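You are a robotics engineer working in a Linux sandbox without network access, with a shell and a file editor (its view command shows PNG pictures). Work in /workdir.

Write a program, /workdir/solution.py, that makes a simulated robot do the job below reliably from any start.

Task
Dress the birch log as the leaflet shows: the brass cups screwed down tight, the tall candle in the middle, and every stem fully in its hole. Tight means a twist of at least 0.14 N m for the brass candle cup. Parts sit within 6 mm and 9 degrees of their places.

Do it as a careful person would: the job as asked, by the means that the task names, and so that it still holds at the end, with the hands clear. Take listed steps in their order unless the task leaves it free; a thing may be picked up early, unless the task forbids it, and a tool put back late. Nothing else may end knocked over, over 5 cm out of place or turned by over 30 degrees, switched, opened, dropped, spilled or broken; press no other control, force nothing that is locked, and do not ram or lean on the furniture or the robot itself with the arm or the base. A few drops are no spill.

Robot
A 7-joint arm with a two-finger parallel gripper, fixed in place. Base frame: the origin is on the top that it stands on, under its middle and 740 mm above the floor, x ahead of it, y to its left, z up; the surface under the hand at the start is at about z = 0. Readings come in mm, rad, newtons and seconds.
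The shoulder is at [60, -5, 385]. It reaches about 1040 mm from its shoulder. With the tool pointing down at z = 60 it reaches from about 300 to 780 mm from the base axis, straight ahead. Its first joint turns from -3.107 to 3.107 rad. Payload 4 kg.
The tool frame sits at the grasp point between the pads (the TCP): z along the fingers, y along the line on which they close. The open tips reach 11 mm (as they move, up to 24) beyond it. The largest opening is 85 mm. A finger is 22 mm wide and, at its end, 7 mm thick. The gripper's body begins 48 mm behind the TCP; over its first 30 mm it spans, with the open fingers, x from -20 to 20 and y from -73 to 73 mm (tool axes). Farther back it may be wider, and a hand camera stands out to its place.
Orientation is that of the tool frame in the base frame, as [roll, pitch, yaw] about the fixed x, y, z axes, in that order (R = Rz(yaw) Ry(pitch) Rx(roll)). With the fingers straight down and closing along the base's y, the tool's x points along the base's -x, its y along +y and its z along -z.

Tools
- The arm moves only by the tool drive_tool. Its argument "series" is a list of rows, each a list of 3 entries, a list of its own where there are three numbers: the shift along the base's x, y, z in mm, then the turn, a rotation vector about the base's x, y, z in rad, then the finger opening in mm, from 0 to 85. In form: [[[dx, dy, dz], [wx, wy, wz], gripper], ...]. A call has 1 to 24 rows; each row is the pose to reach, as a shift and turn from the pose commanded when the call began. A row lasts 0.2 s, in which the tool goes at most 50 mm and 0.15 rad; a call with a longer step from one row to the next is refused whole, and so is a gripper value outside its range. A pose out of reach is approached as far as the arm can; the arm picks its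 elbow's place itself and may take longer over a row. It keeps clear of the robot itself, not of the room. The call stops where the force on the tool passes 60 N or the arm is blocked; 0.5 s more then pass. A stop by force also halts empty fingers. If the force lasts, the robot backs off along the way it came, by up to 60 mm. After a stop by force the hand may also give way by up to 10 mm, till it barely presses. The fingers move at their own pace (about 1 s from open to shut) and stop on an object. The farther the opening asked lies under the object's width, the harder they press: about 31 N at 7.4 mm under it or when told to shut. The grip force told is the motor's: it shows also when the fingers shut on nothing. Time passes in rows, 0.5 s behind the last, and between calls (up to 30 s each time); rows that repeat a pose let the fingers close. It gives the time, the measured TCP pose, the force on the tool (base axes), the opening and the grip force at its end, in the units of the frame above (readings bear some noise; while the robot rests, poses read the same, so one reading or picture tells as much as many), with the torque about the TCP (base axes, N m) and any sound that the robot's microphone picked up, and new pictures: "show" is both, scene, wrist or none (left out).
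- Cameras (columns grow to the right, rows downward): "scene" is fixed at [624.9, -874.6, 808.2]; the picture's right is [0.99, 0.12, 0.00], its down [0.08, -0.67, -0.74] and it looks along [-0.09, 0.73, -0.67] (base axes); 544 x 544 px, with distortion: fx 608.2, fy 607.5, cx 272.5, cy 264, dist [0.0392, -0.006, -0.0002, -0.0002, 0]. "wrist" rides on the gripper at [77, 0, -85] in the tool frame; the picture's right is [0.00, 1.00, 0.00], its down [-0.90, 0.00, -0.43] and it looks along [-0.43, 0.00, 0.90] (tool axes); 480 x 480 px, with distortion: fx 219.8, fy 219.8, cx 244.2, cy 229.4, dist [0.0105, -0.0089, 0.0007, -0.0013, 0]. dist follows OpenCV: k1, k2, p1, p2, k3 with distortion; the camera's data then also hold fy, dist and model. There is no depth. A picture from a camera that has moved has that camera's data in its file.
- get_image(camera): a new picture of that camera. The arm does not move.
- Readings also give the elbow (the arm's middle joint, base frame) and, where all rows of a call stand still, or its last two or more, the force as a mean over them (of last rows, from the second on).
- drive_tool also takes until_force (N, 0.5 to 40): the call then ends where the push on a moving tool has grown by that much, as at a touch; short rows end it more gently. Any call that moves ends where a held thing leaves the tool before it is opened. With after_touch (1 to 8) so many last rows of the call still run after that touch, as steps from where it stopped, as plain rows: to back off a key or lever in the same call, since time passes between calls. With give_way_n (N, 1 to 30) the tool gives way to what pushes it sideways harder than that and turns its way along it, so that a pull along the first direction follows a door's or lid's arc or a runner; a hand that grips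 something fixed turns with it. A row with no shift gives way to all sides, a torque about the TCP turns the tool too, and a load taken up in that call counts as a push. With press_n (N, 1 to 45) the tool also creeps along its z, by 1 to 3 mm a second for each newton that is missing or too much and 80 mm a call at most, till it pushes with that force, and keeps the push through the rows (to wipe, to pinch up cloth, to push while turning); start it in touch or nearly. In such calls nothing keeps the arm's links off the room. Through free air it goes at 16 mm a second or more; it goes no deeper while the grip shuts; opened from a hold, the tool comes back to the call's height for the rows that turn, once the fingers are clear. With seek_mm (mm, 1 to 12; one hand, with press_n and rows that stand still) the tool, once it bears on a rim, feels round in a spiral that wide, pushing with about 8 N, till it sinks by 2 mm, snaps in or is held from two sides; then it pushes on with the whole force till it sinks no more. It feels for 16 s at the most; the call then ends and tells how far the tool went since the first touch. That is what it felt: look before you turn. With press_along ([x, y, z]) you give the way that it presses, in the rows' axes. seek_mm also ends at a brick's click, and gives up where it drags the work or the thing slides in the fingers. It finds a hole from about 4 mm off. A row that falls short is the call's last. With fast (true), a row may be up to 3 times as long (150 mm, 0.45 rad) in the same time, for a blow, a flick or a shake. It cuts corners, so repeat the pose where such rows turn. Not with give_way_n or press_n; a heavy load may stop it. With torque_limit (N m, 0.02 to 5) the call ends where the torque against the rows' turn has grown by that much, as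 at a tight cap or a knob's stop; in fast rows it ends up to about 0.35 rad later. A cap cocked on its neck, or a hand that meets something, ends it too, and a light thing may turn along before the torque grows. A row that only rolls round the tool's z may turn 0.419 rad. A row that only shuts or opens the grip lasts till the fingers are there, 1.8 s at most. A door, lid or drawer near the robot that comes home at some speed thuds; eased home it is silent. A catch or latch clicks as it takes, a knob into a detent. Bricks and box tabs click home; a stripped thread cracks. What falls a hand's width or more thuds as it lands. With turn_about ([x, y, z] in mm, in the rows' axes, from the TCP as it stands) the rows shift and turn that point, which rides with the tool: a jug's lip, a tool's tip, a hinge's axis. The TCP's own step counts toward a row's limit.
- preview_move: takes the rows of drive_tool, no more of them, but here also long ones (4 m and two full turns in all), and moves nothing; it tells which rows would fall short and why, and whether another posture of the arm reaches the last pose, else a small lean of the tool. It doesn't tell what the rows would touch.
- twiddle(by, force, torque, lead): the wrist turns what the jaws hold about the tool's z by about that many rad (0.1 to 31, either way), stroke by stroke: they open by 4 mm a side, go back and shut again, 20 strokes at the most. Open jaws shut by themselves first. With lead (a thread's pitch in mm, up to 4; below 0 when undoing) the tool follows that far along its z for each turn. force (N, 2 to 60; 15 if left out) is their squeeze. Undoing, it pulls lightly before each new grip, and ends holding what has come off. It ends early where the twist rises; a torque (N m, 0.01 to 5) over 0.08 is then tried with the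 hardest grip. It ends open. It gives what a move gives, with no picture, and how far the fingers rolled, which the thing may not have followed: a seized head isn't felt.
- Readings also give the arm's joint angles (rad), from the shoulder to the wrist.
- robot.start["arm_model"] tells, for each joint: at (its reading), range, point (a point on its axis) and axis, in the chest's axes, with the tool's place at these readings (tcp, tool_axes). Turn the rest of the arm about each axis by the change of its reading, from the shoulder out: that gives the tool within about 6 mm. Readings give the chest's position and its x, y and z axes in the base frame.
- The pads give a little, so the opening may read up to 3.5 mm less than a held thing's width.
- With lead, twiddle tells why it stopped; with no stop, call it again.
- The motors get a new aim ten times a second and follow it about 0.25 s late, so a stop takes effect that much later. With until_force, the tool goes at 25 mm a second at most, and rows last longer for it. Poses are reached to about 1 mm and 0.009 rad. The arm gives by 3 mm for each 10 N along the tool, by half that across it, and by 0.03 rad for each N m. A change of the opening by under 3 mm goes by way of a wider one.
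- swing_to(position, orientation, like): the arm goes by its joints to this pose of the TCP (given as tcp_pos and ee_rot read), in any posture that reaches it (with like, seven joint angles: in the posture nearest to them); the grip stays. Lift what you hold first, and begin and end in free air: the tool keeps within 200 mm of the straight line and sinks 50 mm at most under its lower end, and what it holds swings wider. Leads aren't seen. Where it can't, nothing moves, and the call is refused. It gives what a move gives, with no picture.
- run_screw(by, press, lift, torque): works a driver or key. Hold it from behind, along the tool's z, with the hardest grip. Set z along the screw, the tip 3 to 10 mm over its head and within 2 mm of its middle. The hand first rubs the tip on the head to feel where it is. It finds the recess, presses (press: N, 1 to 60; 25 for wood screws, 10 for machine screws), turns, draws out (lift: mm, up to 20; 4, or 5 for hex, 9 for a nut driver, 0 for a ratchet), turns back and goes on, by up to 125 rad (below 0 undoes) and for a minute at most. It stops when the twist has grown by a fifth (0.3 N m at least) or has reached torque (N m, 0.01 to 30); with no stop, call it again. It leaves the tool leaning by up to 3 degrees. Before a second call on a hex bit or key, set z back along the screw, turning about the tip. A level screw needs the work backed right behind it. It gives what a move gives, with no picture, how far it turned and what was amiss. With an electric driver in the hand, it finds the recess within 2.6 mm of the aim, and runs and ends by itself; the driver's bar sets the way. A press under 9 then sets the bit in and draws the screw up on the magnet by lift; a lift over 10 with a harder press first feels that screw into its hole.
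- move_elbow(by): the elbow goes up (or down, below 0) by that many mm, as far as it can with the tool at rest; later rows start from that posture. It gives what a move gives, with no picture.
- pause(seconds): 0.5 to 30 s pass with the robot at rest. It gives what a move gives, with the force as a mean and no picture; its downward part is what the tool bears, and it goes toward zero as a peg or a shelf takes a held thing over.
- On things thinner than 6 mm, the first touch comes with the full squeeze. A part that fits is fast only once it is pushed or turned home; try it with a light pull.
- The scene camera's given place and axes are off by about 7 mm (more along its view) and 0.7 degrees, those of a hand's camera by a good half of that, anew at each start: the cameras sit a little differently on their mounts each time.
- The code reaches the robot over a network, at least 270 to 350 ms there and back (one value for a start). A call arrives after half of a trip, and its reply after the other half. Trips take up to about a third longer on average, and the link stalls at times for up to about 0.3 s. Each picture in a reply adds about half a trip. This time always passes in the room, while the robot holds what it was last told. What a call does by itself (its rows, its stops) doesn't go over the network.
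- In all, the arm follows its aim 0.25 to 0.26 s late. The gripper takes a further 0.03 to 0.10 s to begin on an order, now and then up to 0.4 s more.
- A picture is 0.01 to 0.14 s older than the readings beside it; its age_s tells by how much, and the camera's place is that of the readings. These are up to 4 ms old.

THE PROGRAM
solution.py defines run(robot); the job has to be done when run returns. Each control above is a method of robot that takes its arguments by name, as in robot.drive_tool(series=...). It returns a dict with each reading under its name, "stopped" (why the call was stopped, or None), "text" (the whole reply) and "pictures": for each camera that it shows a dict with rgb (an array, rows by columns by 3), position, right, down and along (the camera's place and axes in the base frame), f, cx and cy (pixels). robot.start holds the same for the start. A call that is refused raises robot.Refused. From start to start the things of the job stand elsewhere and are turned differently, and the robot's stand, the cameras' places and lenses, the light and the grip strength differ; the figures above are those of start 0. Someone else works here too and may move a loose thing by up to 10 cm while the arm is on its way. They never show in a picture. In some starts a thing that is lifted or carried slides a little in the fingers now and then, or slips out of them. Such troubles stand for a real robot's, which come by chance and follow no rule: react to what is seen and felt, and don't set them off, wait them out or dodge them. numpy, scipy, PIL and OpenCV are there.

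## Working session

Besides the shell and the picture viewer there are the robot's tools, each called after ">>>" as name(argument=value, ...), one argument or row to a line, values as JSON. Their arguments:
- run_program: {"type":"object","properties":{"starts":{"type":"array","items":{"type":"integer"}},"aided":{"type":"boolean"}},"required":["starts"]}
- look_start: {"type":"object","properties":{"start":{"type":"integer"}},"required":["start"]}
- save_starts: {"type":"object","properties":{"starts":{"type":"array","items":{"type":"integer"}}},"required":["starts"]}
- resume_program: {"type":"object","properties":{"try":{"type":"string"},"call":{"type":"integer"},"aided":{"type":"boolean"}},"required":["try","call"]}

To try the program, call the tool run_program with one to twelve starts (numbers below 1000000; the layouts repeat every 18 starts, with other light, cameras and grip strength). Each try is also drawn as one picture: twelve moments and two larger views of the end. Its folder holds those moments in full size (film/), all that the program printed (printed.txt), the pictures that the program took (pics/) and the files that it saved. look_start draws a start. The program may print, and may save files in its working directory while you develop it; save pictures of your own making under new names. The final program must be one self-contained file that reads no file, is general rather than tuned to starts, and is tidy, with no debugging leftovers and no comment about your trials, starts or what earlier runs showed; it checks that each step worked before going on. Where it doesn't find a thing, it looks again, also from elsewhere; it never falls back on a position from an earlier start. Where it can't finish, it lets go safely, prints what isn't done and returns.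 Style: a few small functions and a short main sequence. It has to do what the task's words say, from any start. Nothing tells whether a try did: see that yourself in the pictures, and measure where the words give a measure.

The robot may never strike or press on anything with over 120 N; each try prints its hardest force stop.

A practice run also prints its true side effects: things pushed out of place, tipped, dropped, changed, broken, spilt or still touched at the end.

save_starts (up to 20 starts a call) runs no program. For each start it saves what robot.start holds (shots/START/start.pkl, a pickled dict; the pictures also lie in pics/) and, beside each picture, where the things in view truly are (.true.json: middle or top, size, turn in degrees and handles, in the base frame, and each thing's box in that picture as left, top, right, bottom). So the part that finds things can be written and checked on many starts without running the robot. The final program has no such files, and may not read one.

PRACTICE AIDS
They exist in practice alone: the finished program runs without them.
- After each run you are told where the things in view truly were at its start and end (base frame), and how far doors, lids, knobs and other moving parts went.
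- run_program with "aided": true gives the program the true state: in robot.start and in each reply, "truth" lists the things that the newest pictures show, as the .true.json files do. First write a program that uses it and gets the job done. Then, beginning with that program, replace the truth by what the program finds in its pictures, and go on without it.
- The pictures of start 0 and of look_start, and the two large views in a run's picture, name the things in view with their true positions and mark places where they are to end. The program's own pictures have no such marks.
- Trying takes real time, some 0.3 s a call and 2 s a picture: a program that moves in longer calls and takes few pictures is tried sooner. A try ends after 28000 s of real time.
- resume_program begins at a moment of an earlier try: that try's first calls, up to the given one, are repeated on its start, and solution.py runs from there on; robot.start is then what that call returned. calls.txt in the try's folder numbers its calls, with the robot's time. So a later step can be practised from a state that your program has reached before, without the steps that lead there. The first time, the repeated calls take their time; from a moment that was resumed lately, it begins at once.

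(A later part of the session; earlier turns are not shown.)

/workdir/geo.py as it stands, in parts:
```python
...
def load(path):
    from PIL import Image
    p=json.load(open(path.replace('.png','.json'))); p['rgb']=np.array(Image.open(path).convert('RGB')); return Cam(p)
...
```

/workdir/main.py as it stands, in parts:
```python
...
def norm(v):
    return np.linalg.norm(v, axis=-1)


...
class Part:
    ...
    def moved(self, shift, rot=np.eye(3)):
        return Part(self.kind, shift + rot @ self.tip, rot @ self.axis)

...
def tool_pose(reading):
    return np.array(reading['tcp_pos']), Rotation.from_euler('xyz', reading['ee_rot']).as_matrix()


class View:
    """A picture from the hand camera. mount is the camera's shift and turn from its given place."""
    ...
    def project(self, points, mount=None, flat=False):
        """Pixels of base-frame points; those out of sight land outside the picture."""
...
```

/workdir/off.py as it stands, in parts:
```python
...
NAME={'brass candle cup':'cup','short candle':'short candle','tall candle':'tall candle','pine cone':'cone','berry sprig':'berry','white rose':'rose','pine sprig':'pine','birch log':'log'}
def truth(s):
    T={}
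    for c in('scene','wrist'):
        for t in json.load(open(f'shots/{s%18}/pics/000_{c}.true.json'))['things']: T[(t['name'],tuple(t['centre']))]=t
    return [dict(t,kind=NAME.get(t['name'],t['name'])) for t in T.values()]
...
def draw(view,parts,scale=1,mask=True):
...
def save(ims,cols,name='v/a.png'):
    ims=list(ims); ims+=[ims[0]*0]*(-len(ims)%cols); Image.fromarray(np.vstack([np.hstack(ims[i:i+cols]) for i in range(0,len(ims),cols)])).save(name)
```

```bash
cd /workdir && cat > lg.sh <<'E'
#!/bin/bash
# lg.sh run [from to] : compact log
awk -v a=${2:-0} -v b=${3:-99999} '$1>=a && $1<=b' runs/$1/log.txt | grep -v "force on the tool changed\|locate_log\|twiddle stop: None" | sed 's/measure_hold/mh/;s/choose_grip/cg/;s/look_closely/lc/;s/aligned target/at/;s/ mid\[/ [/;s/skew/sk/;s/ F\[.*//;s/ c[0-9]* p/ p/' | cut -c1-130
E
chmod +x lg.sh; ./lg.sh 012_start5 560 1500 | grep -v " cg \|survey"
```

```text
 587 p34 seated cup seat2 fit out 0.3 like 0.87 TRUE up/side/out [-0.3,-0.3,0.0] tilt 0 ======
 601 p36 lc 0.53 e[0.4,0.4,-0.5] tilt1-0 yaw+0
 610 p37 at e[0.3,0.7,-0.5] tilt1+1 yaw+0
 622 p37 take gap 45.7 [-0.2,-0.0,11.2] ang30 sk0
 631 p38 mh 0.81 [1.2,0.1,11.9] ang29 sk1 e[0.9,-0.4,1.7] tilt41-2 yaw-170
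 634 p39 mh 0.88 [1.4,0.1,11.9] ang29 sk1 e[1.4,-0.1,1.6] tilt42-2 yaw-170
 634 p39 bring_to score 6.0 gap 61 lean 20 yz 0.32
 644 p39 advance depth 29.3 True
 648 p40 seated pine seat3 fit out -1.7 like 0.57 TRUE up/side/out [-0.2,-0.8,0.4] tilt 41 ======
 664 p42 lc 0.78 e[1.0,0.1,-1.7] tilt89-4 yaw+0
 672 p43 at e[1.2,0.3,-1.7] tilt89-4 yaw-0
 683 p43 take gap 46.6 [-0.1,0.0,11.4] ang50 sk-0
 687 p43    REFUSED swing_to it found no way there; nothing moved [580.1,128.7,656.2][ 0.16 -0.15  0.02  1.85 -0.66  0.29  1.87]
 696 p44 mh 0.88 [2.9,0.2,12.9] ang51 sk-1 e[1.7,0.6,2.6] tilt44-3 yaw-2
 699 p45 mh 0.83 [4.1,-0.2,13.8] ang49 sk-1 e[3.5,-0.2,4.0] tilt44-5 yaw-3
 699 p45 bring_to score 6.4 gap 61 lean 11 yz -0.00
 707 p45 advance depth 8.5 True
 709 p46 mh 0.87 [4.1,-0.1,14.2] ang49 sk-1 e[3.4,-0.3,5.0] tilt45-6 yaw-2
 715 p46 advance depth 10.6 True
 717 p47 mh 0.87 [3.9,-0.4,14.6] ang49 sk-1 e[3.1,0.4,4.7] tilt45-5 yaw-2
 723 p47 advance depth 11.1 True
 725 p48 mh 0.88 [4.4,-0.7,15.0] ang49 sk-1 e[3.0,-0.2,5.4] tilt45-5 yaw-2
 733 p48 advance depth 11.2 True
 735 p49 mh 0.88 [4.4,-0.4,15.1] ang49 sk-1 e[3.0,-0.3,4.9] tilt45-5 yaw-2
 742 p49 advance depth 11.4 True
 744 p50 mh 0.87 [4.2,-0.6,15.2] ang49 sk-1 e[3.1,-0.4,5.3] tilt45-5 yaw-2
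 744 p50 !!! FAILED the pine does not go into its hole
 753 p50    REFUSED swing_to it found no way there; nothing moved [597.0,-419.5,352.9][-0.46  0.57 -0.03  1.74 -1.5  -0.53  1.22]
 771 p50 set_down [300.2,-406.8,25.3]
 869 p65 lc 0.78 e[-0.6,0.5,-1.1] tilt89-5 yaw-0
 876 p66 at e[-0.5,0.6,-1.0] tilt89-5 yaw-1
 887 p66 take gap 44.7 [-0.2,0.0,10.5] ang60 sk-0
 900 p67 mh 0.81 [5.5,0.8,10.8] ang60 sk-0 e[6.2,0.5,1.6] tilt45-4 yaw+19
 903 p68 mh 0.72 [4.6,0.5,11.8] ang57 sk-0 e[4.6,0.8,3.0] tilt45-8 yaw+20
 903 p68 bring_to score 5.8 gap 61 lean 22 yz -0.11
 909 p68 advance depth 11.4 True
 911 p69 mh 0.74 [4.5,1.2,12.1] ang57 sk-0 e[4.4,1.2,3.7] tilt47-7 yaw+19
 917 p69 advance depth 12.5 True
 919 p70 mh 0.76 [4.8,0.9,12.7] ang57 sk-0 e[3.8,1.0,4.2] tilt48-8 yaw+18
 928 p70 advance depth 13.1 True
 930 p71 mh 0.75 [4.8,0.7,12.8] ang57 sk-0 e[4.2,1.3,4.5] tilt48-8 yaw+18
 936 p71 advance depth 12.9 True
 938 p72 mh 0.75 [4.5,0.9,12.9] ang58 sk-0 e[4.0,0.4,4.1] tilt48-8 yaw+18
 944 p72 advance depth 12.3 True
 946 p73 mh 0.75 [4.7,1.1,12.8] ang58 sk-0 e[3.6,0.9,4.3] tilt48-8 yaw+18
 946 p73 !!! FAILED the pine does not go into its hole
 974 p73 set_down [300.1,-407.6,26.7]
1068 p88 lc 0.79 e[-0.5,0.6,-0.8] tilt89-4 yaw-1
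1075 p89 at e[-0.8,0.8,-0.7] tilt89-4 yaw-1
1086 p89 take gap 45.2 [-0.6,0.0,11.0] ang60 sk-0
1099 p90 mh 0.81 [4.7,0.6,10.9] ang62 sk-0 e[5.7,0.4,0.9] tilt44-2 yaw+18
1102 p91 mh 0.69 [4.0,0.8,11.2] ang57 sk-0 e[4.0,1.3,2.9] tilt42-7 yaw+20
1102 p91 bring_to score 5.8 gap 61 lean 23 yz -0.11
1109 p91 advance depth 10.5 True
1111 p92 mh 0.72 [4.4,0.9,12.1] ang56 sk-0 e[4.4,1.1,2.9] tilt48-8 yaw+17
1117 p92 advance depth 11.5 True
1119 p93 mh 0.73 [4.3,0.6,12.3] ang56 sk-0 e[3.5,1.0,3.4] tilt48-8 yaw+17
1125 p93 advance depth 11.2 True
1127 p94 mh 0.73 [4.6,0.6,12.7] ang56 sk-0 e[4.4,1.2,3.1] tilt48-8 yaw+17
1133 p94 advance depth 12.9 True
1135 p95 mh 0.73 [4.4,0.5,12.8] ang56 sk-0 e[4.5,1.4,3.8] tilt48-8 yaw+17
1144 p95 advance depth 12.9 True
1146 p96 mh 0.72 [4.3,0.4,12.9] ang56 sk-0 e[3.9,1.1,4.1] tilt48-8 yaw+17
1146 p96 !!! FAILED the pine does not go into its hole
1173 p96 set_down [300.4,-406.1,27.2]
1268 p111 lc 0.81 e[-0.3,-0.1,-0.7] tilt89-4 yaw+1
1275 p112 at e[-0.5,0.0,-0.5] tilt89-4 yaw+0
1286 p112 take gap 45.1 [-0.0,0.0,10.7] ang60 sk-0
1291 p113 mh 0.79 [2.5,-0.6,13.8] ang59 sk0 e[1.6,-0.8,4.5] tilt42-3 yaw-20
1295 p114 mh 0.77 [2.3,-1.1,13.9] ang58 sk0 e[2.9,-0.3,5.2] tilt44-5 yaw-13
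1295 p114 bring_to score 5.3 gap 61 lean 29 yz 0.32
1301 p114 advance depth 5.8 True
1301 p115 mh 0.78 [-0.2,-0.6,13.6] ang64 sk0 e[0.5,-0.4,2.5] tilt45+1 yaw-7
1313 p115 advance depth 29.2 True
1316 p116 seated pine seat5 fit out -2.3 like 0.59 TRUE up/side/out [-1.7,-0.1,0.7] tilt 43 ======
1333 p118 lc 0.75 e[0.2,0.2,-1.2] tilt89-2 yaw-0
1348 p119 at e[0.4,0.2,-1.6] tilt89-4 yaw-0
1359 p119 take gap 46.3 [-0.1,0.0,11.0] ang70 sk-0
1364 p120 mh 0.74 [2.0,0.3,12.7] ang71 sk1 e[0.8,0.3,2.8] tilt43-3 yaw-31
1368 p121 mh 0.90 [1.2,0.4,12.8] ang71 sk1 e[1.1,0.2,3.2] tilt43-3 yaw-32
1368 p121 bring_to score 5.0 gap 61 lean 44 yz 0.42
1374 p121 advance depth 2.2 True
1374 p122 mh 0.78 [-0.3,0.8,13.3] ang71 sk1 e[-0.8,0.2,3.3] tilt42-3 yaw-32
1380 p122 advance depth 0.6 True
1380 p123 mh 0.74 [-0.5,1.2,13.9] ang71 sk1 e[-0.7,0.2,4.0] tilt43-3 yaw-32
1386 p123 advance depth 0.5 True
1386 p124 mh 0.77 [-0.8,0.7,14.4] ang71 sk1 e[-0.9,0.3,4.4] tilt43-3 yaw-32
1392 p124 advance depth 0.7 True
1392 p125 mh 0.92 [-0.1,0.8,14.9] ang62 sk1 e[-1.1,0.5,7.4] tilt43-9 yaw-43
1400 p125 advance depth 10.7 True
1402 p126 mh 0.77 [0.5,0.8,15.2] ang63 sk1 e[-1.2,0.5,7.1] tilt50-10 yaw-31
1402 p126 !!! FAILED the pine does not go into its hole
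1431 p126 set_down [24.2,499.8,23.3]
```

```bash
cd /workdir && cat >> off.py <<'E'
def pic(run,n):
    d=pickle.load(open(f'runs/{run}/p{n:03d}.pkl','rb')); v=View(d['reading'],d['mount']); v.log=d['log']; v.truth=[dict(t,kind=NAME.get(t['name'],t['name'])) for t in d['reading'].get('truth',[])]
    v.pos,v.rot=tool_pose(d['reading']); v.hold=d['hold'] and Part(**d['hold']); return v
def crop(view,parts,centre,half=80,scale=4):
    im=draw(view,parts,scale,False); u,v=(view.project(centre)*scale).astype(int); h=half*scale
    im=np.pad(im,((h,h),(h,h),(0,0))); return im[v:v+2*h,u:u+2*h]
E
cat > t9.py <<'E'
from off import *
ims=[]
for run,n in (('012_start5',44),('012_start5',67),('012_start5',120),('012_start0',67)):
    v=pic(run,n); p=v.hold.moved(v.pos,v.rot)
    t=min([t for t in v.truth if t['kind']=='pine'],key=lambda t:norm(t['centre']-p.middle)); print(t['size'],t['centre'],t['tilt'])
    ims.append(crop(v,[p,np.array([t['centre']])],p.tip+60*p.axis,100,3))
save(ims,2)
E
rm -f v/a.png; python3 t9.py
```

```text
[49.0, 49.0, 123.0] [504.0, -88.0, 265.0] 44
[49.0, 49.0, 123.0] [505.0, -88.0, 268.0] 45
[49.0, 49.0, 123.0] [470.0, 79.0, 268.0] 43
[49.0, 49.0, 123.0] [553.0, -120.0, 266.0] 43
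```

View /workdir/v/a.png

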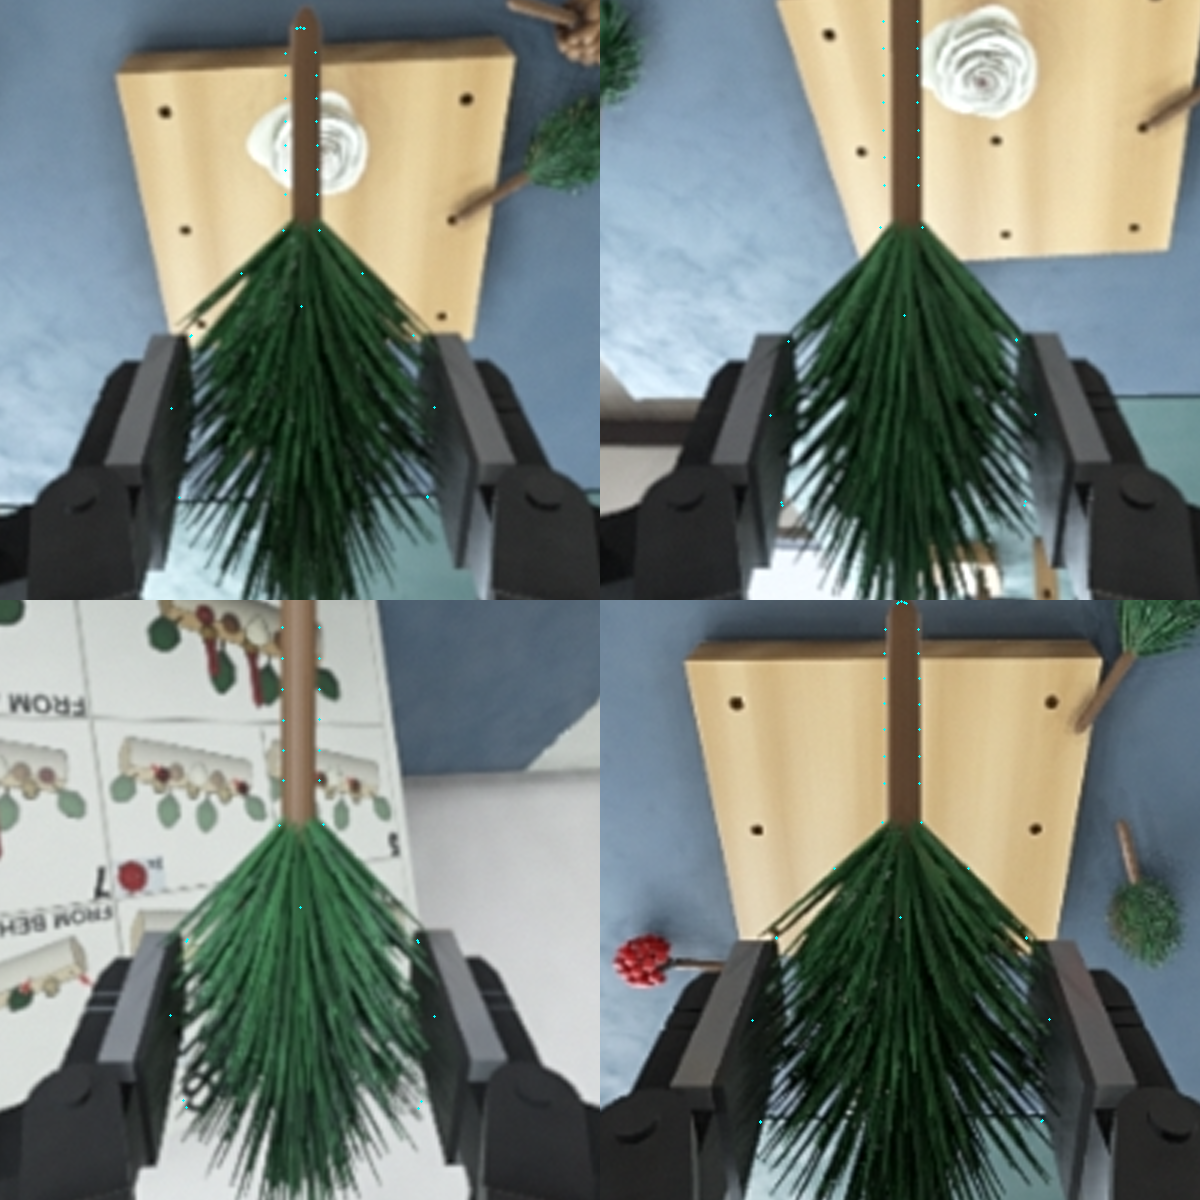

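```bash
cd /workdir && cat >> off.py <<'E'
def true_part(t):
    y=np.radians(t['yaw']-90);k=np.radians(t['tilt']); a=np.array([np.cos(y)*np.sin(k),np.sin(y)*np.sin(k),np.cos(k)])
    return Part(t['kind'],np.array(t['centre'])-a*t['size'][2]/2,a)
def npics(run): return len(glob.glob(f'runs/{run}/p[0-9]*.pkl'))
def takes(run):
    "picture numbers of pre-grasp views and kinds"
    out=[];kind=None
    for l in open(f'runs/{run}/log.txt'):
        w=l.split()
        if len(w)>4 and w[3]=='choose_grip': kind=w[4]+(' candle' if w[5]=='candle' else '')
        if len(w)>4 and w[3]=='aligned': out.append((int(w[2][1:]),kind))
    return out
E
cat > t10.py <<'E'
from off import *
ims=[]
for run in ('012_start5','012_start1','012_start0'): print(run,takes(run))
for run,n in (('012_start5',43),('012_start0',66),('012_start5',119)):
  for k in (n-1,n):
    v=pic(run,k); T=[true_part(t) for t in v.truth if t['kind']=='pine']; p=min(T,key=lambda p:norm(p.middle-pic(run,n).pos))
    ims.append(crop(v,[p,p.tip+np.outer([0,10,20,30,40,50],p.axis)],p.tip+55*p.axis,66,3))
save(ims,3)
E
rm -f v/a.png; python3 t10.py
```

```text
012_start5 [(19, 'cup'), (25, 'cup'), (31, 'cup'), (37, 'pine'), (43, 'pine'), (66, 'pine'), (89, 'pine'), (112, 'pine'), (119, 'pine'), (142, 'pine'), (148, 'rose'), (154, 'cone'), (170, 'cone'), (188, 'cone'), (220, 'cone'), (236, 'cone'), (252, 'berry'), (258, 'berry'), (261, 'berry'), (284, 'berry'), (290, 'tall candle')]
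012_start1 [(35, 'cup'), (41, 'cup'), (47, 'cup'), (50, 'cup'), (56, 'pine'), (79, 'pine'), (85, 'pine'), (108, 'pine'), (143, 'pine'), (159, 'pine'), (165, 'rose'), (168, 'rose'), (191, 'rose'), (198, 'cone'), (215, 'cone'), (231, 'cone'), (248, 'cone'), (280, 'cone'), (296, 'berry'), (302, 'berry'), (305, 'berry'), (311, 'tall candle')]
012_start0 [(19, 'cup'), (35, 'cup'), (41, 'cup'), (44, 'cup'), (50, 'cup'), (53, 'cup'), (59, 'pine'), (66, 'pine'), (89, 'pine'), (112, 'pine'), (120, 'pine'), (123, 'pine'), (129, 'pine'), (145, 'pine'), (162, 'pine'), (172, 'rose'), (188, 'rose'), (211, 'rose'), (219, 'cone')]
```

View /workdir/v/a.png

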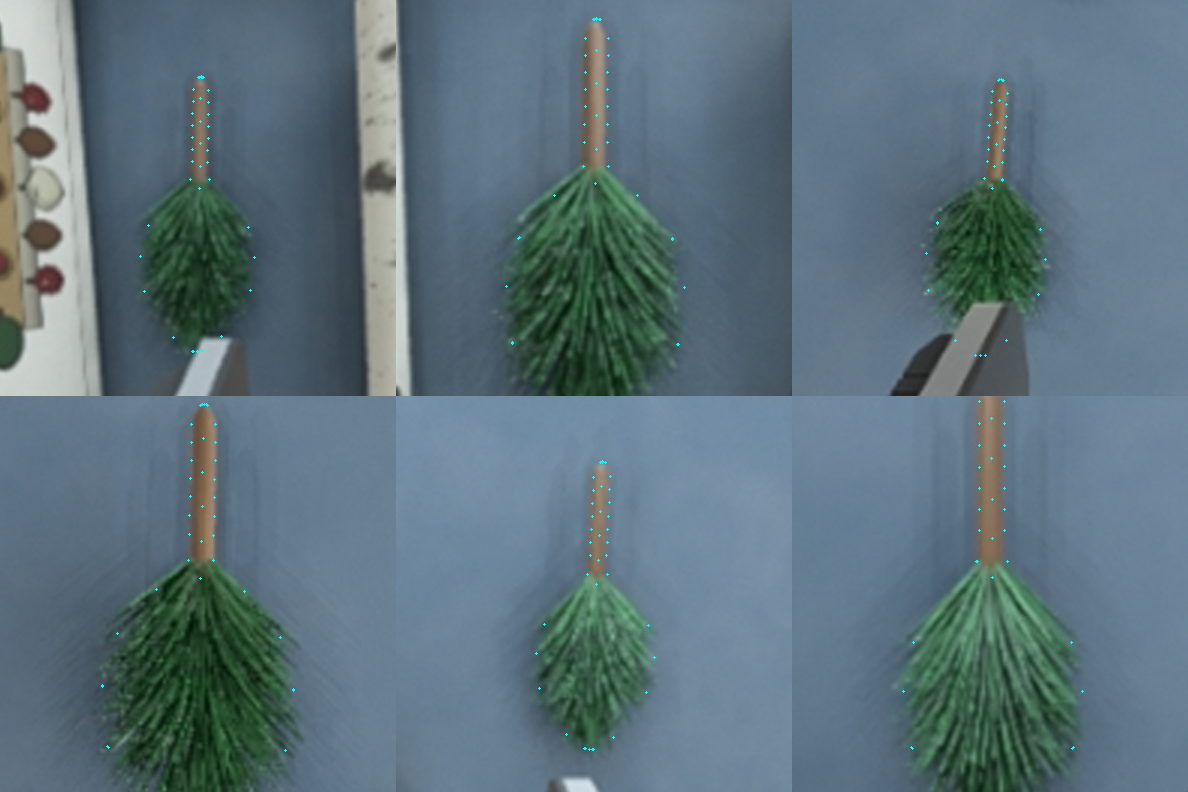

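```bash
cd /workdir && grep -h -A1 "REFUSED" runs/012_start*/log.txt | grep REFUSED | cut -c1-20,65-170 | head -40; grep -h "stop:" runs/012_start*/log.txt | grep -v "changed by as much\|twiddle" | cut -c1-200; python3 - <<'E'
from off import *
for run,n in(('012_start0',66),('012_start5',43),('012_start5',50)): print(pic(run,n).reading['joint angles'])
print({t['kind']:t['size'] for t in truth(0)})
E
```

```text
 781 c275 p66    REF moved [560.1,-426.0,327.9][-0.6   0.51  0.02  1.75  0.95  0.23  1.51]
 783 c276 p66    REF moved [558.9,-127.1,290.0][-0.19  0.5  -0.    1.61  0.12  0.9   2.48]
 966 c360 p89    REF moved [424.6,-508.7,238.2][-1.    0.62  0.02  1.88  1.34 -0.14  0.41]
 969 c361 p89    REF moved [522.3,-447.9,271.9][-0.57  0.66  0.01  1.56  0.75  0.61  1.3 ]
 973 c362 p89    REF moved [563.4,-124.7,290.0][-0.15  0.7  -0.    1.25  0.17  1.35  2.2 ]
1154 c444 p112    REg moved [615.6,237.7,292.1][0.47 0.48 0.   1.9  1.   0.15 0.81]
1158 c445 p112    REg moved [559.3,-123.7,290.0][-0.19  0.49 -0.    1.61  0.12  0.9   2.47]
1397 c547 p129    REg moved [862.0,-251.1,743.6][-0.09  0.56  0.37  1.04  1.38 -0.06 -0.09]
1401 c548 p129    REg moved [625.0,-485.7,474.9][-0.4   0.58  0.18  1.24  0.7   0.65 -0.01]
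1534 c603 p145    REg moved [512.6,-345.5,300.0][-0.52  0.4   0.08  2.    0.92  0.12 -1.93]
1536 c604 p145    REg moved [492.3,-204.6,252.7][-0.38  0.4   0.04  1.96  0.09  0.48 -1.71]
1539 c605 p145    REg moved [514.0,53.7,290.0][-0.23  0.41 -0.    1.92 -0.75  0.83 -1.49]
1683 c663 p162    REg moved [727.6,19.6,346.4][-0.04  0.5  -0.    1.74 -0.94  0.18 -1.28]
1685 c664 p162    REg moved [515.5,57.5,290.0][ 0.05  0.39 -0.    1.78 -0.15  0.85 -2.31]
1778 c714 p172    REg moved [973.0,1.4,397.3][0.37 1.04 0.59 1.02 1.34 0.11 0.33]
 779 c215 p56    REF moved [131.2,329.1,290.0][ 1.38  0.29 -0.    1.93  0.03  1.03 -1.31]
 835 c246 p63    REF moved [119.6,530.8,607.7][ 1.18 -0.12 -0.1   2.06  1.28 -0.33 -1.11]
 969 c301 p79    REF moved [283.6,408.1,558.1][ 1.24 -0.21 -0.01  1.97  0.55  0.53 -1.03]
1492 c518 p143    REg moved [774.1,158.8,512.5][-0.17  0.46 -0.32  1.48 -0.95  0.35  0.86]
2009 c749 p198    REg moved [272.6,230.4,290.0][ 1.48  0.35 -0.    2.18  0.77  1.08 -0.11]
2269 c854 p231    REg moved [272.4,230.6,290.0][ 1.48  0.36 -0.    2.18  0.77  1.08 -0.11]
2351 c895 p245    REg moved [382.4,-327.6,614.1][-0.8  -0.21  0.01  1.71 -0.04  0.79 -0.53]
2443 c917 p249    REg moved [-0.1,482.1,290.0][ 1.33  0.4  -0.    2.08  1.96 -0.66 -1.12]
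2797 c1056 p296    Rng moved [636.2,281.0,833.7][ 0.75  0.05  0.4   1.51  1.25 -0.2   0.27]
2800 c1057 p296    Rng moved [542.4,247.4,660.5][ 0.84 -0.12  0.2   1.73  0.63  0.49  0.36]
2984 c1143 p312    Rng moved [338.6,317.8,337.7][ 1.05  0.26 -0.    1.84  0.34  0.95  1.76]
1304 c462 p107    REg moved [604.2,182.3,384.1][ 0.12  0.28 -0.01  1.96 -1.24  0.38 -1.1 ]
1306 c463 p107    REg moved [395.3,182.0,290.0][ 0.09  0.4  -0.    1.92 -0.59  1.06 -1.62]
1359 c495 p114    REg moved [714.4,-7.8,494.8][-0.73  0.37 -0.66  1.73 -1.11  0.31 -0.68]
1361 c496 p114    REg moved [601.1,-157.2,452.8][-0.74  0.28 -0.33  1.59 -0.38  0.82 -1.25]
1364 c497 p114    REg moved [324.1,-384.1,290.0][-0.75  0.63 -0.    1.44  0.35  1.32 -1.82]
 687 c177 p43    REF moved [580.1,128.7,656.2][ 0.16 -0.15  0.02  1.85 -0.66  0.29  1.87]
 753 c210 p50    REF moved [597.0,-419.5,352.9][-0.46  0.57 -0.03  1.74 -1.5  -0.53  1.22]
1754 c625 p167    REg moved [363.3,-366.5,644.5][-0.83 -0.23  0.08  1.72 -0.09  0.67  0.07]
1972 c707 p188    REg moved [324.2,-320.4,526.9][-0.72 -0.19  0.39  1.87 -0.44  0.89  0.25]
2083 c749 p204    REg moved [349.0,-258.2,604.2][-0.75 -0.18  0.02  1.52 -0.05  1.28 -0.4 ]
2276 c831 p233    REg moved [440.0,-255.1,552.1][-0.93 -0.2  -0.34  1.86  0.04  0.66  0.57]
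 128 c56 p19     drive_tool stop: stopped in row 5: the held thing left the tool; the commanded pose is  F [-0.4, 0.1, -0.1] z 231.3 gap 0.0 []
1391 c546 p129     swing_to stop: the arm was blocked (hand on something outside); the commanded pose is F [-4.8, -0.6, -1.1] z 731.8 gap 45.3 []
1782 c716 p172     swing_to stop: the arm was blocked (hand on something outside); the commanded pose is F [-1.8, -1.3, 0.9] z 390.3 gap 47.7 []
2184 c903 p219     swing_to stop: the force on the tool passed its limit at 63 N (the readings are from  F [-4.1, -7.7, 4.4] z 315.6 gap 63.7 []
2188 c905 p219     swing_to stop: the force on the tool passed its limit at 60 N (the readings are from  F [-1.6, -2.5, 1.6] z 312.0 gap 85.8 []
[-1.443, 0.894, -0.017, 2.065, 2.485, -0.737, -0.22]
[0.874, 0.909, 0.23, 2.032, -2.03, -0.483, 0.487]
[-0.15, 0.625, -0.033, 1.929, 0.269, 0.492, 2.222]
{'log': [330.0, 96.0, 85.0], 'short candle': [21.0, 21.0, 90.0], 'tall candle': [21.0, 21.0, 130.0], 'cone': [39.0, 39.0, 90.0], 'berry': [38.0, 38.0, 86.0], 'rose': [52.0, 52.0, 85.0], 'pine': [49.0, 49.0, 123.0], 'cup': [38.0, 38.0, 34.0]}
```

```bash
cd /workdir && ./lg.sh 012_start5 1520 1700 | grep -v "survey\|REFU"; ./lg.sh 012_start5 2420 2900 | grep -v "survey\|REFU"
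```

```text
1525 p141 lc 0.90 e[0.1,-0.0,-1.1] tilt89-5 yaw+1
1525 p141 cg pine [20.5,505.9,23.9] 4.9 [0.0,0.0,10.3] ang50 sk-0 gap73.0 lean33 
1533 p142 at e[0.1,0.4,-0.4] tilt89-3 yaw+1
1544 p142 take gap 45.0 [-0.1,0.0,10.1] ang50 sk-0
1558 p143 mh 0.83 [3.0,0.1,10.4] ang50 sk-0 e[1.7,-0.5,0.1] tilt43-3 yaw+3
1561 p144 mh 0.87 [3.4,-0.1,10.8] ang50 sk-1 e[1.8,-0.2,0.4] tilt43-3 yaw+2
1561 p144 bring_to score 6.3 gap 61 lean 12 yz 0.11
1572 p144 advance depth 29.3 True
1576 p145 seated pine seat6 fit out 1.5 like 0.55 TRUE up/side/out [-1.3,-0.5,0.4] tilt 43 ======
1576 p145 cg rose [551.3,-126.9,70.0] 6.1 [0.0,0.0,10.4] ang40 sk-0 gap72.0 lean40 
1594 p147 lc 0.36 e[0.1,-1.4,-0.5] tilt0+0 yaw+0
1594 p147 cg rose [551.2,-128.3,70.0] 6.2 [0.0,0.0,10.4] ang40 sk-0 gap72.0 lean39 
1607 p148 at e[-0.4,2.3,-0.5] tilt0+0 yaw+0
1618 p148 take gap 48.9 [-0.3,-0.0,11.0] ang40 sk-0
1625 p149 mh 0.62 [0.2,0.6,11.3] ang41 sk-1 e[-0.6,0.1,1.6] tilt45-1 yaw-48
1628 p150 mh 0.90 [0.1,0.3,11.4] ang41 sk-0 e[-0.4,0.3,2.1] tilt46-0 yaw-39
1628 p150 bring_to score 4.8 gap 60 lean 52 yz -0.71
1639 p150 advance depth 28.0 True
1643 p151 seated rose seat7 fit out 1.1 like 0.50 TRUE up/side/out [-1.3,0.7,0.8] tilt 48 ======
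1643 p151 cg cone [632.7,-0.1,19.0] -6.3 [0.0,0.0,20.9] ang105 sk-0 gap62.0 lean28 MOVE
1668 p153 lc 0.85 e[0.7,2.4,1.6] tilt108-1 yaw-1
1668 p153 cg cone [632.9,1.0,19.5] -6.3 [0.0,0.0,20.9] ang105 sk-0 gap62.0 lean28 MOVE
1686 p154 at e[0.1,2.5,1.6] tilt108-1 yaw-1
1696 p154 !!! FAILED the fingers did not get the cone
2436 p251 lc 0.79 e[0.6,1.3,-1.1] tilt77-3 yaw-3
2436 p251 cg berry [847.2,-71.7,18.3] 4.2 [0.0,0.0,16.0] ang60 sk-0 gap61.0 lean16 
2444 p252 at e[0.7,1.3,-1.1] tilt77-3 yaw-2
2457 p252 take gap 36.5 [0.5,0.0,15.4] ang60 sk0
2466 p253 mh 0.95 [3.5,0.3,15.7] ang60 sk0 e[1.1,0.2,1.2] tilt48-3 yaw-2
2470 p254 mh 0.96 [2.8,0.2,15.3] ang60 sk-0 e[1.2,0.2,1.8] tilt48-4 yaw-2
2470 p254 bring_to score 3.5 gap 49 lean 22 yz -0.24
2481 p254 advance depth 28.2 True
2484 p255 seated berry seat10 fit out 0.8 like 0.63 TRUE up/side/out [-1.1,0.3,1.5] tilt 48 ======
2484 p255 cg berry [214.6,-83.3,18.1] -2.0 [0.0,0.0,12.0] ang105 sk-0 gap61.0 lean29 MOVE
2495 p257 lc 0.90 e[-0.1,-0.0,-0.9] tilt77+1 yaw+3
2495 p257 cg berry [213.9,-83.7,18.0] -2.0 [0.0,0.0,12.0] ang105 sk-0 gap61.0 lean27 MOVE
2503 p258 at e[-0.1,0.4,-1.5] tilt77+1 yaw+3
2514 p258 take gap 35.1 [-0.2,-0.0,12.8] ang105 sk-0
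2533 p258 set_down [-0.3,481.3,17.4]
2533 p258 cg berry [-0.3,481.3,17.4] 4.1 [0.0,0.0,12.0] ang70 sk-0 gap61.0 lean7 
2543 p260 lc 0.93 e[0.0,0.3,-1.1] tilt77-3 yaw+4
2543 p260 cg berry [0.1,482.2,18.3] 4.5 [0.0,0.0,12.0] ang70 sk-0 gap61.0 lean3 
2551 p261 at e[0.0,0.4,-0.7] tilt77-2 yaw+4
2562 p261 take gap 35.3 [0.3,0.0,11.2] ang70 sk0
2568 p262 mh 0.94 [0.9,-0.7,11.3] ang70 sk-0 e[1.0,-0.5,1.3] tilt47-2 yaw+10
2573 p263 mh 0.95 [1.1,-0.3,11.2] ang69 sk-1 e[0.7,-0.7,1.9] tilt48-3 yaw+17
2573 p263 bring_to score 5.8 gap 49 lean 26 yz -0.12
2579 p263 advance depth 0.4 True
2579 p264 mh 0.94 [1.0,-0.4,11.2] ang69 sk-1 e[0.2,-0.3,1.5] tilt48-3 yaw+17
2585 p264 advance depth 0.8 True
2585 p265 mh 0.93 [0.7,-0.4,11.0] ang69 sk-1 e[0.7,-0.6,1.4] tilt49-4 yaw+17
2591 p265 advance depth 0.6 True
2591 p266 mh 0.95 [0.8,-0.5,11.0] ang69 sk-1 e[0.7,-0.7,1.8] tilt48-3 yaw+17
2597 p266 advance depth 0.5 True
2597 p267 mh 0.93 [1.0,-0.5,10.9] ang69 sk-1 e[0.6,0.1,1.0] tilt49-4 yaw+17
2604 p267 advance depth 0.6 True
2604 p268 mh 0.95 [0.7,-0.5,11.0] ang69 sk-1 e[0.6,-0.1,1.9] tilt48-3 yaw+17
2606 p268 !!! FAILED the berry does not go into its hole
2626 p268 set_down [157.6,489.3,18.4]
2683 p281 cg berry [158.1,490.3,18.2] 4.8 [0.0,0.0,12.0] ang70 sk-0 gap61.0 lean4 
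2724 p283 lc 0.91 e[0.7,0.5,-1.0] tilt77-3 yaw+4
2724 p283 cg berry [157.9,490.5,18.3] 4.8 [0.0,0.0,12.0] ang70 sk-0 gap61.0 lean4 
2731 p284 at e[0.7,0.6,-0.4] tilt77-1 yaw+3
2742 p284 take gap 35.2 [0.4,0.0,12.3] ang70 sk0
2749 p285 mh 0.81 [1.7,-0.5,12.6] ang70 sk-1 e[-0.1,0.1,0.9] tilt46-1 yaw+33
2753 p286 mh 0.93 [1.8,-0.7,12.6] ang70 sk-1 e[0.4,-0.0,1.5] tilt47-2 yaw+34
2753 p286 bring_to score 5.8 gap 49 lean 35 yz -0.36
2763 p286 advance depth 28.1 True
2767 p287 seated berry seat11 fit out -0.4 like 0.62 TRUE up/side/out [-0.1,-0.6,0.5] tilt 48 ======
2767 p287 cg tall candle [174.4,326.4,108.0] 6.6 [0.0,0.0,13.3] ang0 sk-0 gap45.0 lean0 
2780 p289 lc 0.54 e[2.0,1.3,-0.0] tilt0+0 yaw+0
2780 p289 cg tall candle [175.0,327.3,108.0] 6.6 [0.0,0.0,13.3] ang0 sk-0 gap45.0 lean0 
2787 p290 at e[1.6,1.5,0.0] tilt0+0 yaw+0
2798 p290 take gap 20.3 [-0.5,0.0,13.2] ang-0 sk-0
2803 p291 mh 0.68 [0.1,0.1,14.1] ang-5 sk0 e[-0.5,0.1,0.4] tilt0+5 yaw+0
2815 p292 mh 0.65 [-0.4,-0.1,14.1] ang-4 sk0 e[-1.1,0.0,0.5] tilt5-4 yaw+0
2815 p292 bring_to score 7.1 gap 33 lean 5 yz 0.00
2822 p292 advance depth 1.5 True
2822 p293 mh 0.65 [-0.5,-0.2,13.1] ang-5 sk0 e[-0.6,-0.9,-0.5] tilt4-3 yaw+0
2827 p293 advance depth 0.4 True
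2827 p294 mh 0.65 [-0.3,-0.1,13.2] ang-5 sk0 e[-0.7,-0.2,-0.6] tilt5-5 yaw+0
2835 p294 advance depth 0.4 True
2835 p295 mh 0.65 [-0.5,-0.1,13.3] ang-5 sk0 e[-0.7,0.0,-0.6] tilt5-5 yaw+0
2841 p295 advance depth 0.5 True
2841 p296 mh 0.67 [-0.4,-0.1,13.3] ang-5 sk0 e[-0.7,0.4,-0.6] tilt5-5 yaw+0
2846 p296 advance depth 0.2 True
2846 p297 mh 0.66 [-0.7,-0.2,13.6] ang-5 sk-0 e[-1.7,0.0,0.4] tilt5-5 yaw+0
2849 p297 !!! FAILED the tall candle does not go into its hole
2851 p297 Traceback (most recent call last):
2851 p297 end
```

```bash
cd /workdir && ./lg.sh 012_start1 100 130;./lg.sh 012_start1 200 420 | grep -v "survey\|REFU\| mh\| lc\| at"; ./lg.sh 012_start1 1215 1800 | grep -v "survey\|REFU\| mh"
```

```text
 106 p16 calibrate [-2.4,0.7,2.3,-0.0,0.1,-0.1] log [0.2,-0.6] 0.0
 106 p16 cg cup [212.1,426.6,25.0] 6.3 [0.0,0.0,13.7] ang0 sk-0 gap54.0 lean0 
 116 p18 lc 0.92 e[-0.9,-1.0,-0.0] tilt0+0 yaw+0
 116 p18 cg cup [212.1,426.0,25.0] 6.3 [0.0,0.0,13.7] ang0 sk-0 gap54.0 lean0 
 123 p19 !!! FAILED the cup is not where it was
 220 p34 cg cup [295.0,430.1,25.0] 6.5 [0.0,0.0,13.7] ang0 sk-0 gap54.0 lean0 
 238 p35 take gap 28.7 [-0.2,0.0,13.5] ang-0 sk-0
 243 p37 bring_to score 6.7 gap 42 lean 1 yz -0.01
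 250 p37 advance depth 2.1 True
 363 p38 seated cup seat0 fit out 0.3 like 0.88 TRUE up/side/out [-0.3,0.9,-0.0] tilt 0 ======
 363 p38 cg cup [-116.1,415.6,25.0] 5.9 [0.0,0.0,13.7] ang0 sk-0 gap54.0 lean0 
 376 p40 cg cup [-116.0,415.2,25.0] 5.9 [0.0,0.0,13.7] ang0 sk-0 gap54.0 lean0 
 394 p41 take gap 29.2 [-0.1,-0.0,13.1] ang-1 sk-0
 401 p43 bring_to score 7.0 gap 42 lean 2 yz 0.03
 406 p43 advance depth 1.9 True
1228 p110 bring_to score 5.5 gap 61 lean 44 yz -0.42
1233 p110 advance depth 4.1 True
1244 p111 advance depth 29.7 True
1248 p112 seated pine seat4 fit out -2.4 like 0.54 TRUE up/side/out [0.0,0.8,0.2] tilt 41 ======
1248 p112 cg pine [155.2,328.6,87.3] -0.5 [0.0,0.0,10.3] ang40 sk-0 gap73.0 lean50 
1258 p112 !!! FAILED there is no free way for the arm
1308 p125 cg pine [155.8,327.6,89.5] -0.1 [0.0,0.0,10.3] ang40 sk-0 gap73.0 lean47 
1351 p127 lc 0.42 e[-14.2,11.8,7.9] tilt41+78 yaw+125
1351 p127 cg pine [167.9,323.4,100.8] -16.0 [0.0,0.0,10.3] ang75 sk-25 gap85 lean51 MOVE
1351 p127 !!! FAILED there is no good way to grip the pine
1422 p140 cg pine [590.0,443.5,24.0] -11.7 [0.0,0.0,15.3] ang-150 sk-50 gap85 lean35 MOVE
1464 p142 lc 0.87 e[-1.2,-1.3,0.7] tilt89+3 yaw+1
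1464 p142 cg pine [590.2,443.2,24.0] -13.6 [0.0,0.0,19.3] ang-150 sk-50 gap85 lean32 MOVE
1473 p143 at e[-1.6,-1.3,0.4] tilt89+2 yaw+0
1484 p143 take gap 54.9 [1.1,0.0,22.1] ang-150 sk-49
1484 p143 !!! FAILED there is no free way for the arm
1508 p143 set_down [503.9,-56.2,27.1]
1556 p156 cg pine [505.1,-59.6,23.9] 4.8 [0.0,0.0,10.3] ang40 sk-0 gap73.0 lean46 
1598 p158 lc 0.76 e[-0.0,-1.7,-0.4] tilt89-3 yaw-1
1598 p158 cg pine [505.7,-60.1,23.9] 4.8 [0.0,0.0,10.3] ang40 sk-0 gap73.0 lean45 
1606 p159 at e[-0.2,-1.6,-0.1] tilt89-2 yaw-1
1617 p159 take gap 44.7 [-0.3,0.0,10.6] ang40 sk0
1626 p161 bring_to score 6.0 gap 61 lean 6 yz 0.11
1639 p161 advance depth 31.5 True
1642 p162 seated pine seat6 fit out -0.7 like 0.55 TRUE up/side/out [-1.8,0.3,0.7] tilt 43 ======
1642 p162 cg rose [724.0,474.9,23.5] -2.0 [0.0,0.0,10.4] ang90 sk-0 gap72.0 lean22 MOVE
1655 p164 lc 0.89 e[-1.1,-1.5,1.2] tilt72-4 yaw+174
1655 p164 cg rose [724.5,474.1,23.6] -2.0 [0.0,0.0,10.4] ang90 sk-0 gap72.0 lean22 MOVE
1664 p165 at e[0.0,-1.4,-0.5] tilt72-2 yaw+173
1674 p165 take gap 47.5 [0.3,-0.0,11.4] ang90 sk-0
1694 p165 set_down [-134.8,463.3,21.9]
1694 p165 cg rose [-134.8,463.3,21.9] 4.4 [0.0,0.0,10.4] ang50 sk-0 gap72.0 lean22 
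1708 p167 lc 0.81 e[1.5,-0.0,2.2] tilt73-2 yaw+178
1708 p167 cg rose [-135.0,461.5,23.7] 4.5 [0.0,0.0,10.4] ang50 sk-0 gap72.0 lean20 
1728 p168 at e[1.5,-0.4,2.6] tilt73-1 yaw+177
1739 p168 take gap 48.1 [0.1,0.0,11.2] ang50 sk0
1750 p170 bring_to score 6.4 gap 60 lean 6 yz -0.00
1755 p170 advance depth -1.7 True
1761 p171 advance depth 0.9 True
1769 p172 advance depth 0.5 True
1774 p173 advance depth 0.5 True
1780 p174 advance depth 0.5 True
1782 p175 !!! FAILED the rose does not go into its hole
```

```bash
cd /workdir && ./lg.sh 012_start1 830 1000 | grep -v "REFU\| mh"; ./lg.sh 012_start1 1076 1215 | grep -v "REFU\| mh"; python3 - <<'E'
from off import *
import glob
print(sorted(glob.glob('runs/012_start0/film/*'))[:20])
ims=[pic('012_start1',n).picture['rgb'] for n in (141,142,143)]+[pic('012_start0',n).picture['rgb'] for n in (33,34,35)]
save(ims,3)
E
```

```text
 851 p63 set_down [-2.3,485.0,22.2]
 906 p76 survey be0.83 be0.78 sh0.70 sh0.68 ta0.66 pi0.89 pi0.84 pi0.80 pi0.79 co0.76 co0.56 ro0.81 n=12
 906 p76 cg pine [1.6,484.7,23.9] 4.8 [0.0,0.0,10.3] ang50 sk-0 gap73.0 lean36 
 948 p78 lc 0.93 e[-0.4,0.4,-0.8] tilt89-4 yaw+1
 948 p78 cg pine [1.4,485.2,23.9] 5.0 [0.0,0.0,10.3] ang50 sk-0 gap73.0 lean34 
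 955 p79 at e[-0.1,0.7,-0.4] tilt89-3 yaw+1
 965 p79 take gap 45.2 [0.1,0.0,11.3] ang50 sk0
 979 p81 bring_to score 6.6 gap 61 lean 10 yz 0.00
 988 p81 advance depth 27.3 True
 992 p82 seated pine seat3 fit out 1.9 like 0.58 TRUE up/side/out [-1.0,0.3,3.7] tilt 41 ======
 992 p82 cg pine [375.1,202.2,24.0] 3.4 [0.0,0.0,10.3] ang50 sk-0 gap64.0 lean37 
1076 p92 !!! FAILED the pine does not go into its hole
1098 p92 set_down [495.9,-103.5,23.7]
1151 p105 survey be0.84 be0.77 sh0.69 sh0.68 ta0.66 pi0.81 pi0.80 pi0.41 co0.74 co0.53 ro0.83 n=11
1151 p105 cg pine [381.8,429.1,24.0] 2.1 [0.0,0.0,10.3] ang60 sk-0 gap58.0 lean27 
1193 p107 lc 0.82 e[0.7,0.4,-1.6] tilt89-4 yaw-0
1193 p107 cg pine [382.3,429.4,23.9] 2.5 [0.0,0.0,10.3] ang70 sk-0 gap64.0 lean15 
1201 p108 at e[1.0,0.1,-1.7] tilt89-4 yaw-0
1212 p108 take gap 46.9 [0.3,-0.0,10.5] ang70 sk-0
['runs/012_start0/film/00_0s.png', 'runs/012_start0/film/01_40s.png', 'runs/012_start0/film/02_123s.png', 'runs/012_start0/film/03_179s.png', 'runs/012_start0/film/04_303s.png', 'runs/012_start0/film/05_470s.png', 'runs/012_start0/film/06_750s.png', 'runs/012_start0/film/07_1044s.png', 'runs/012_start0/film/08_1319s.png', 'runs/012_start0/film/09_1541s.png', 'runs/012_start0/film/10_1930s.png', 'runs/012_start0/film/11_2190s.png']
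```

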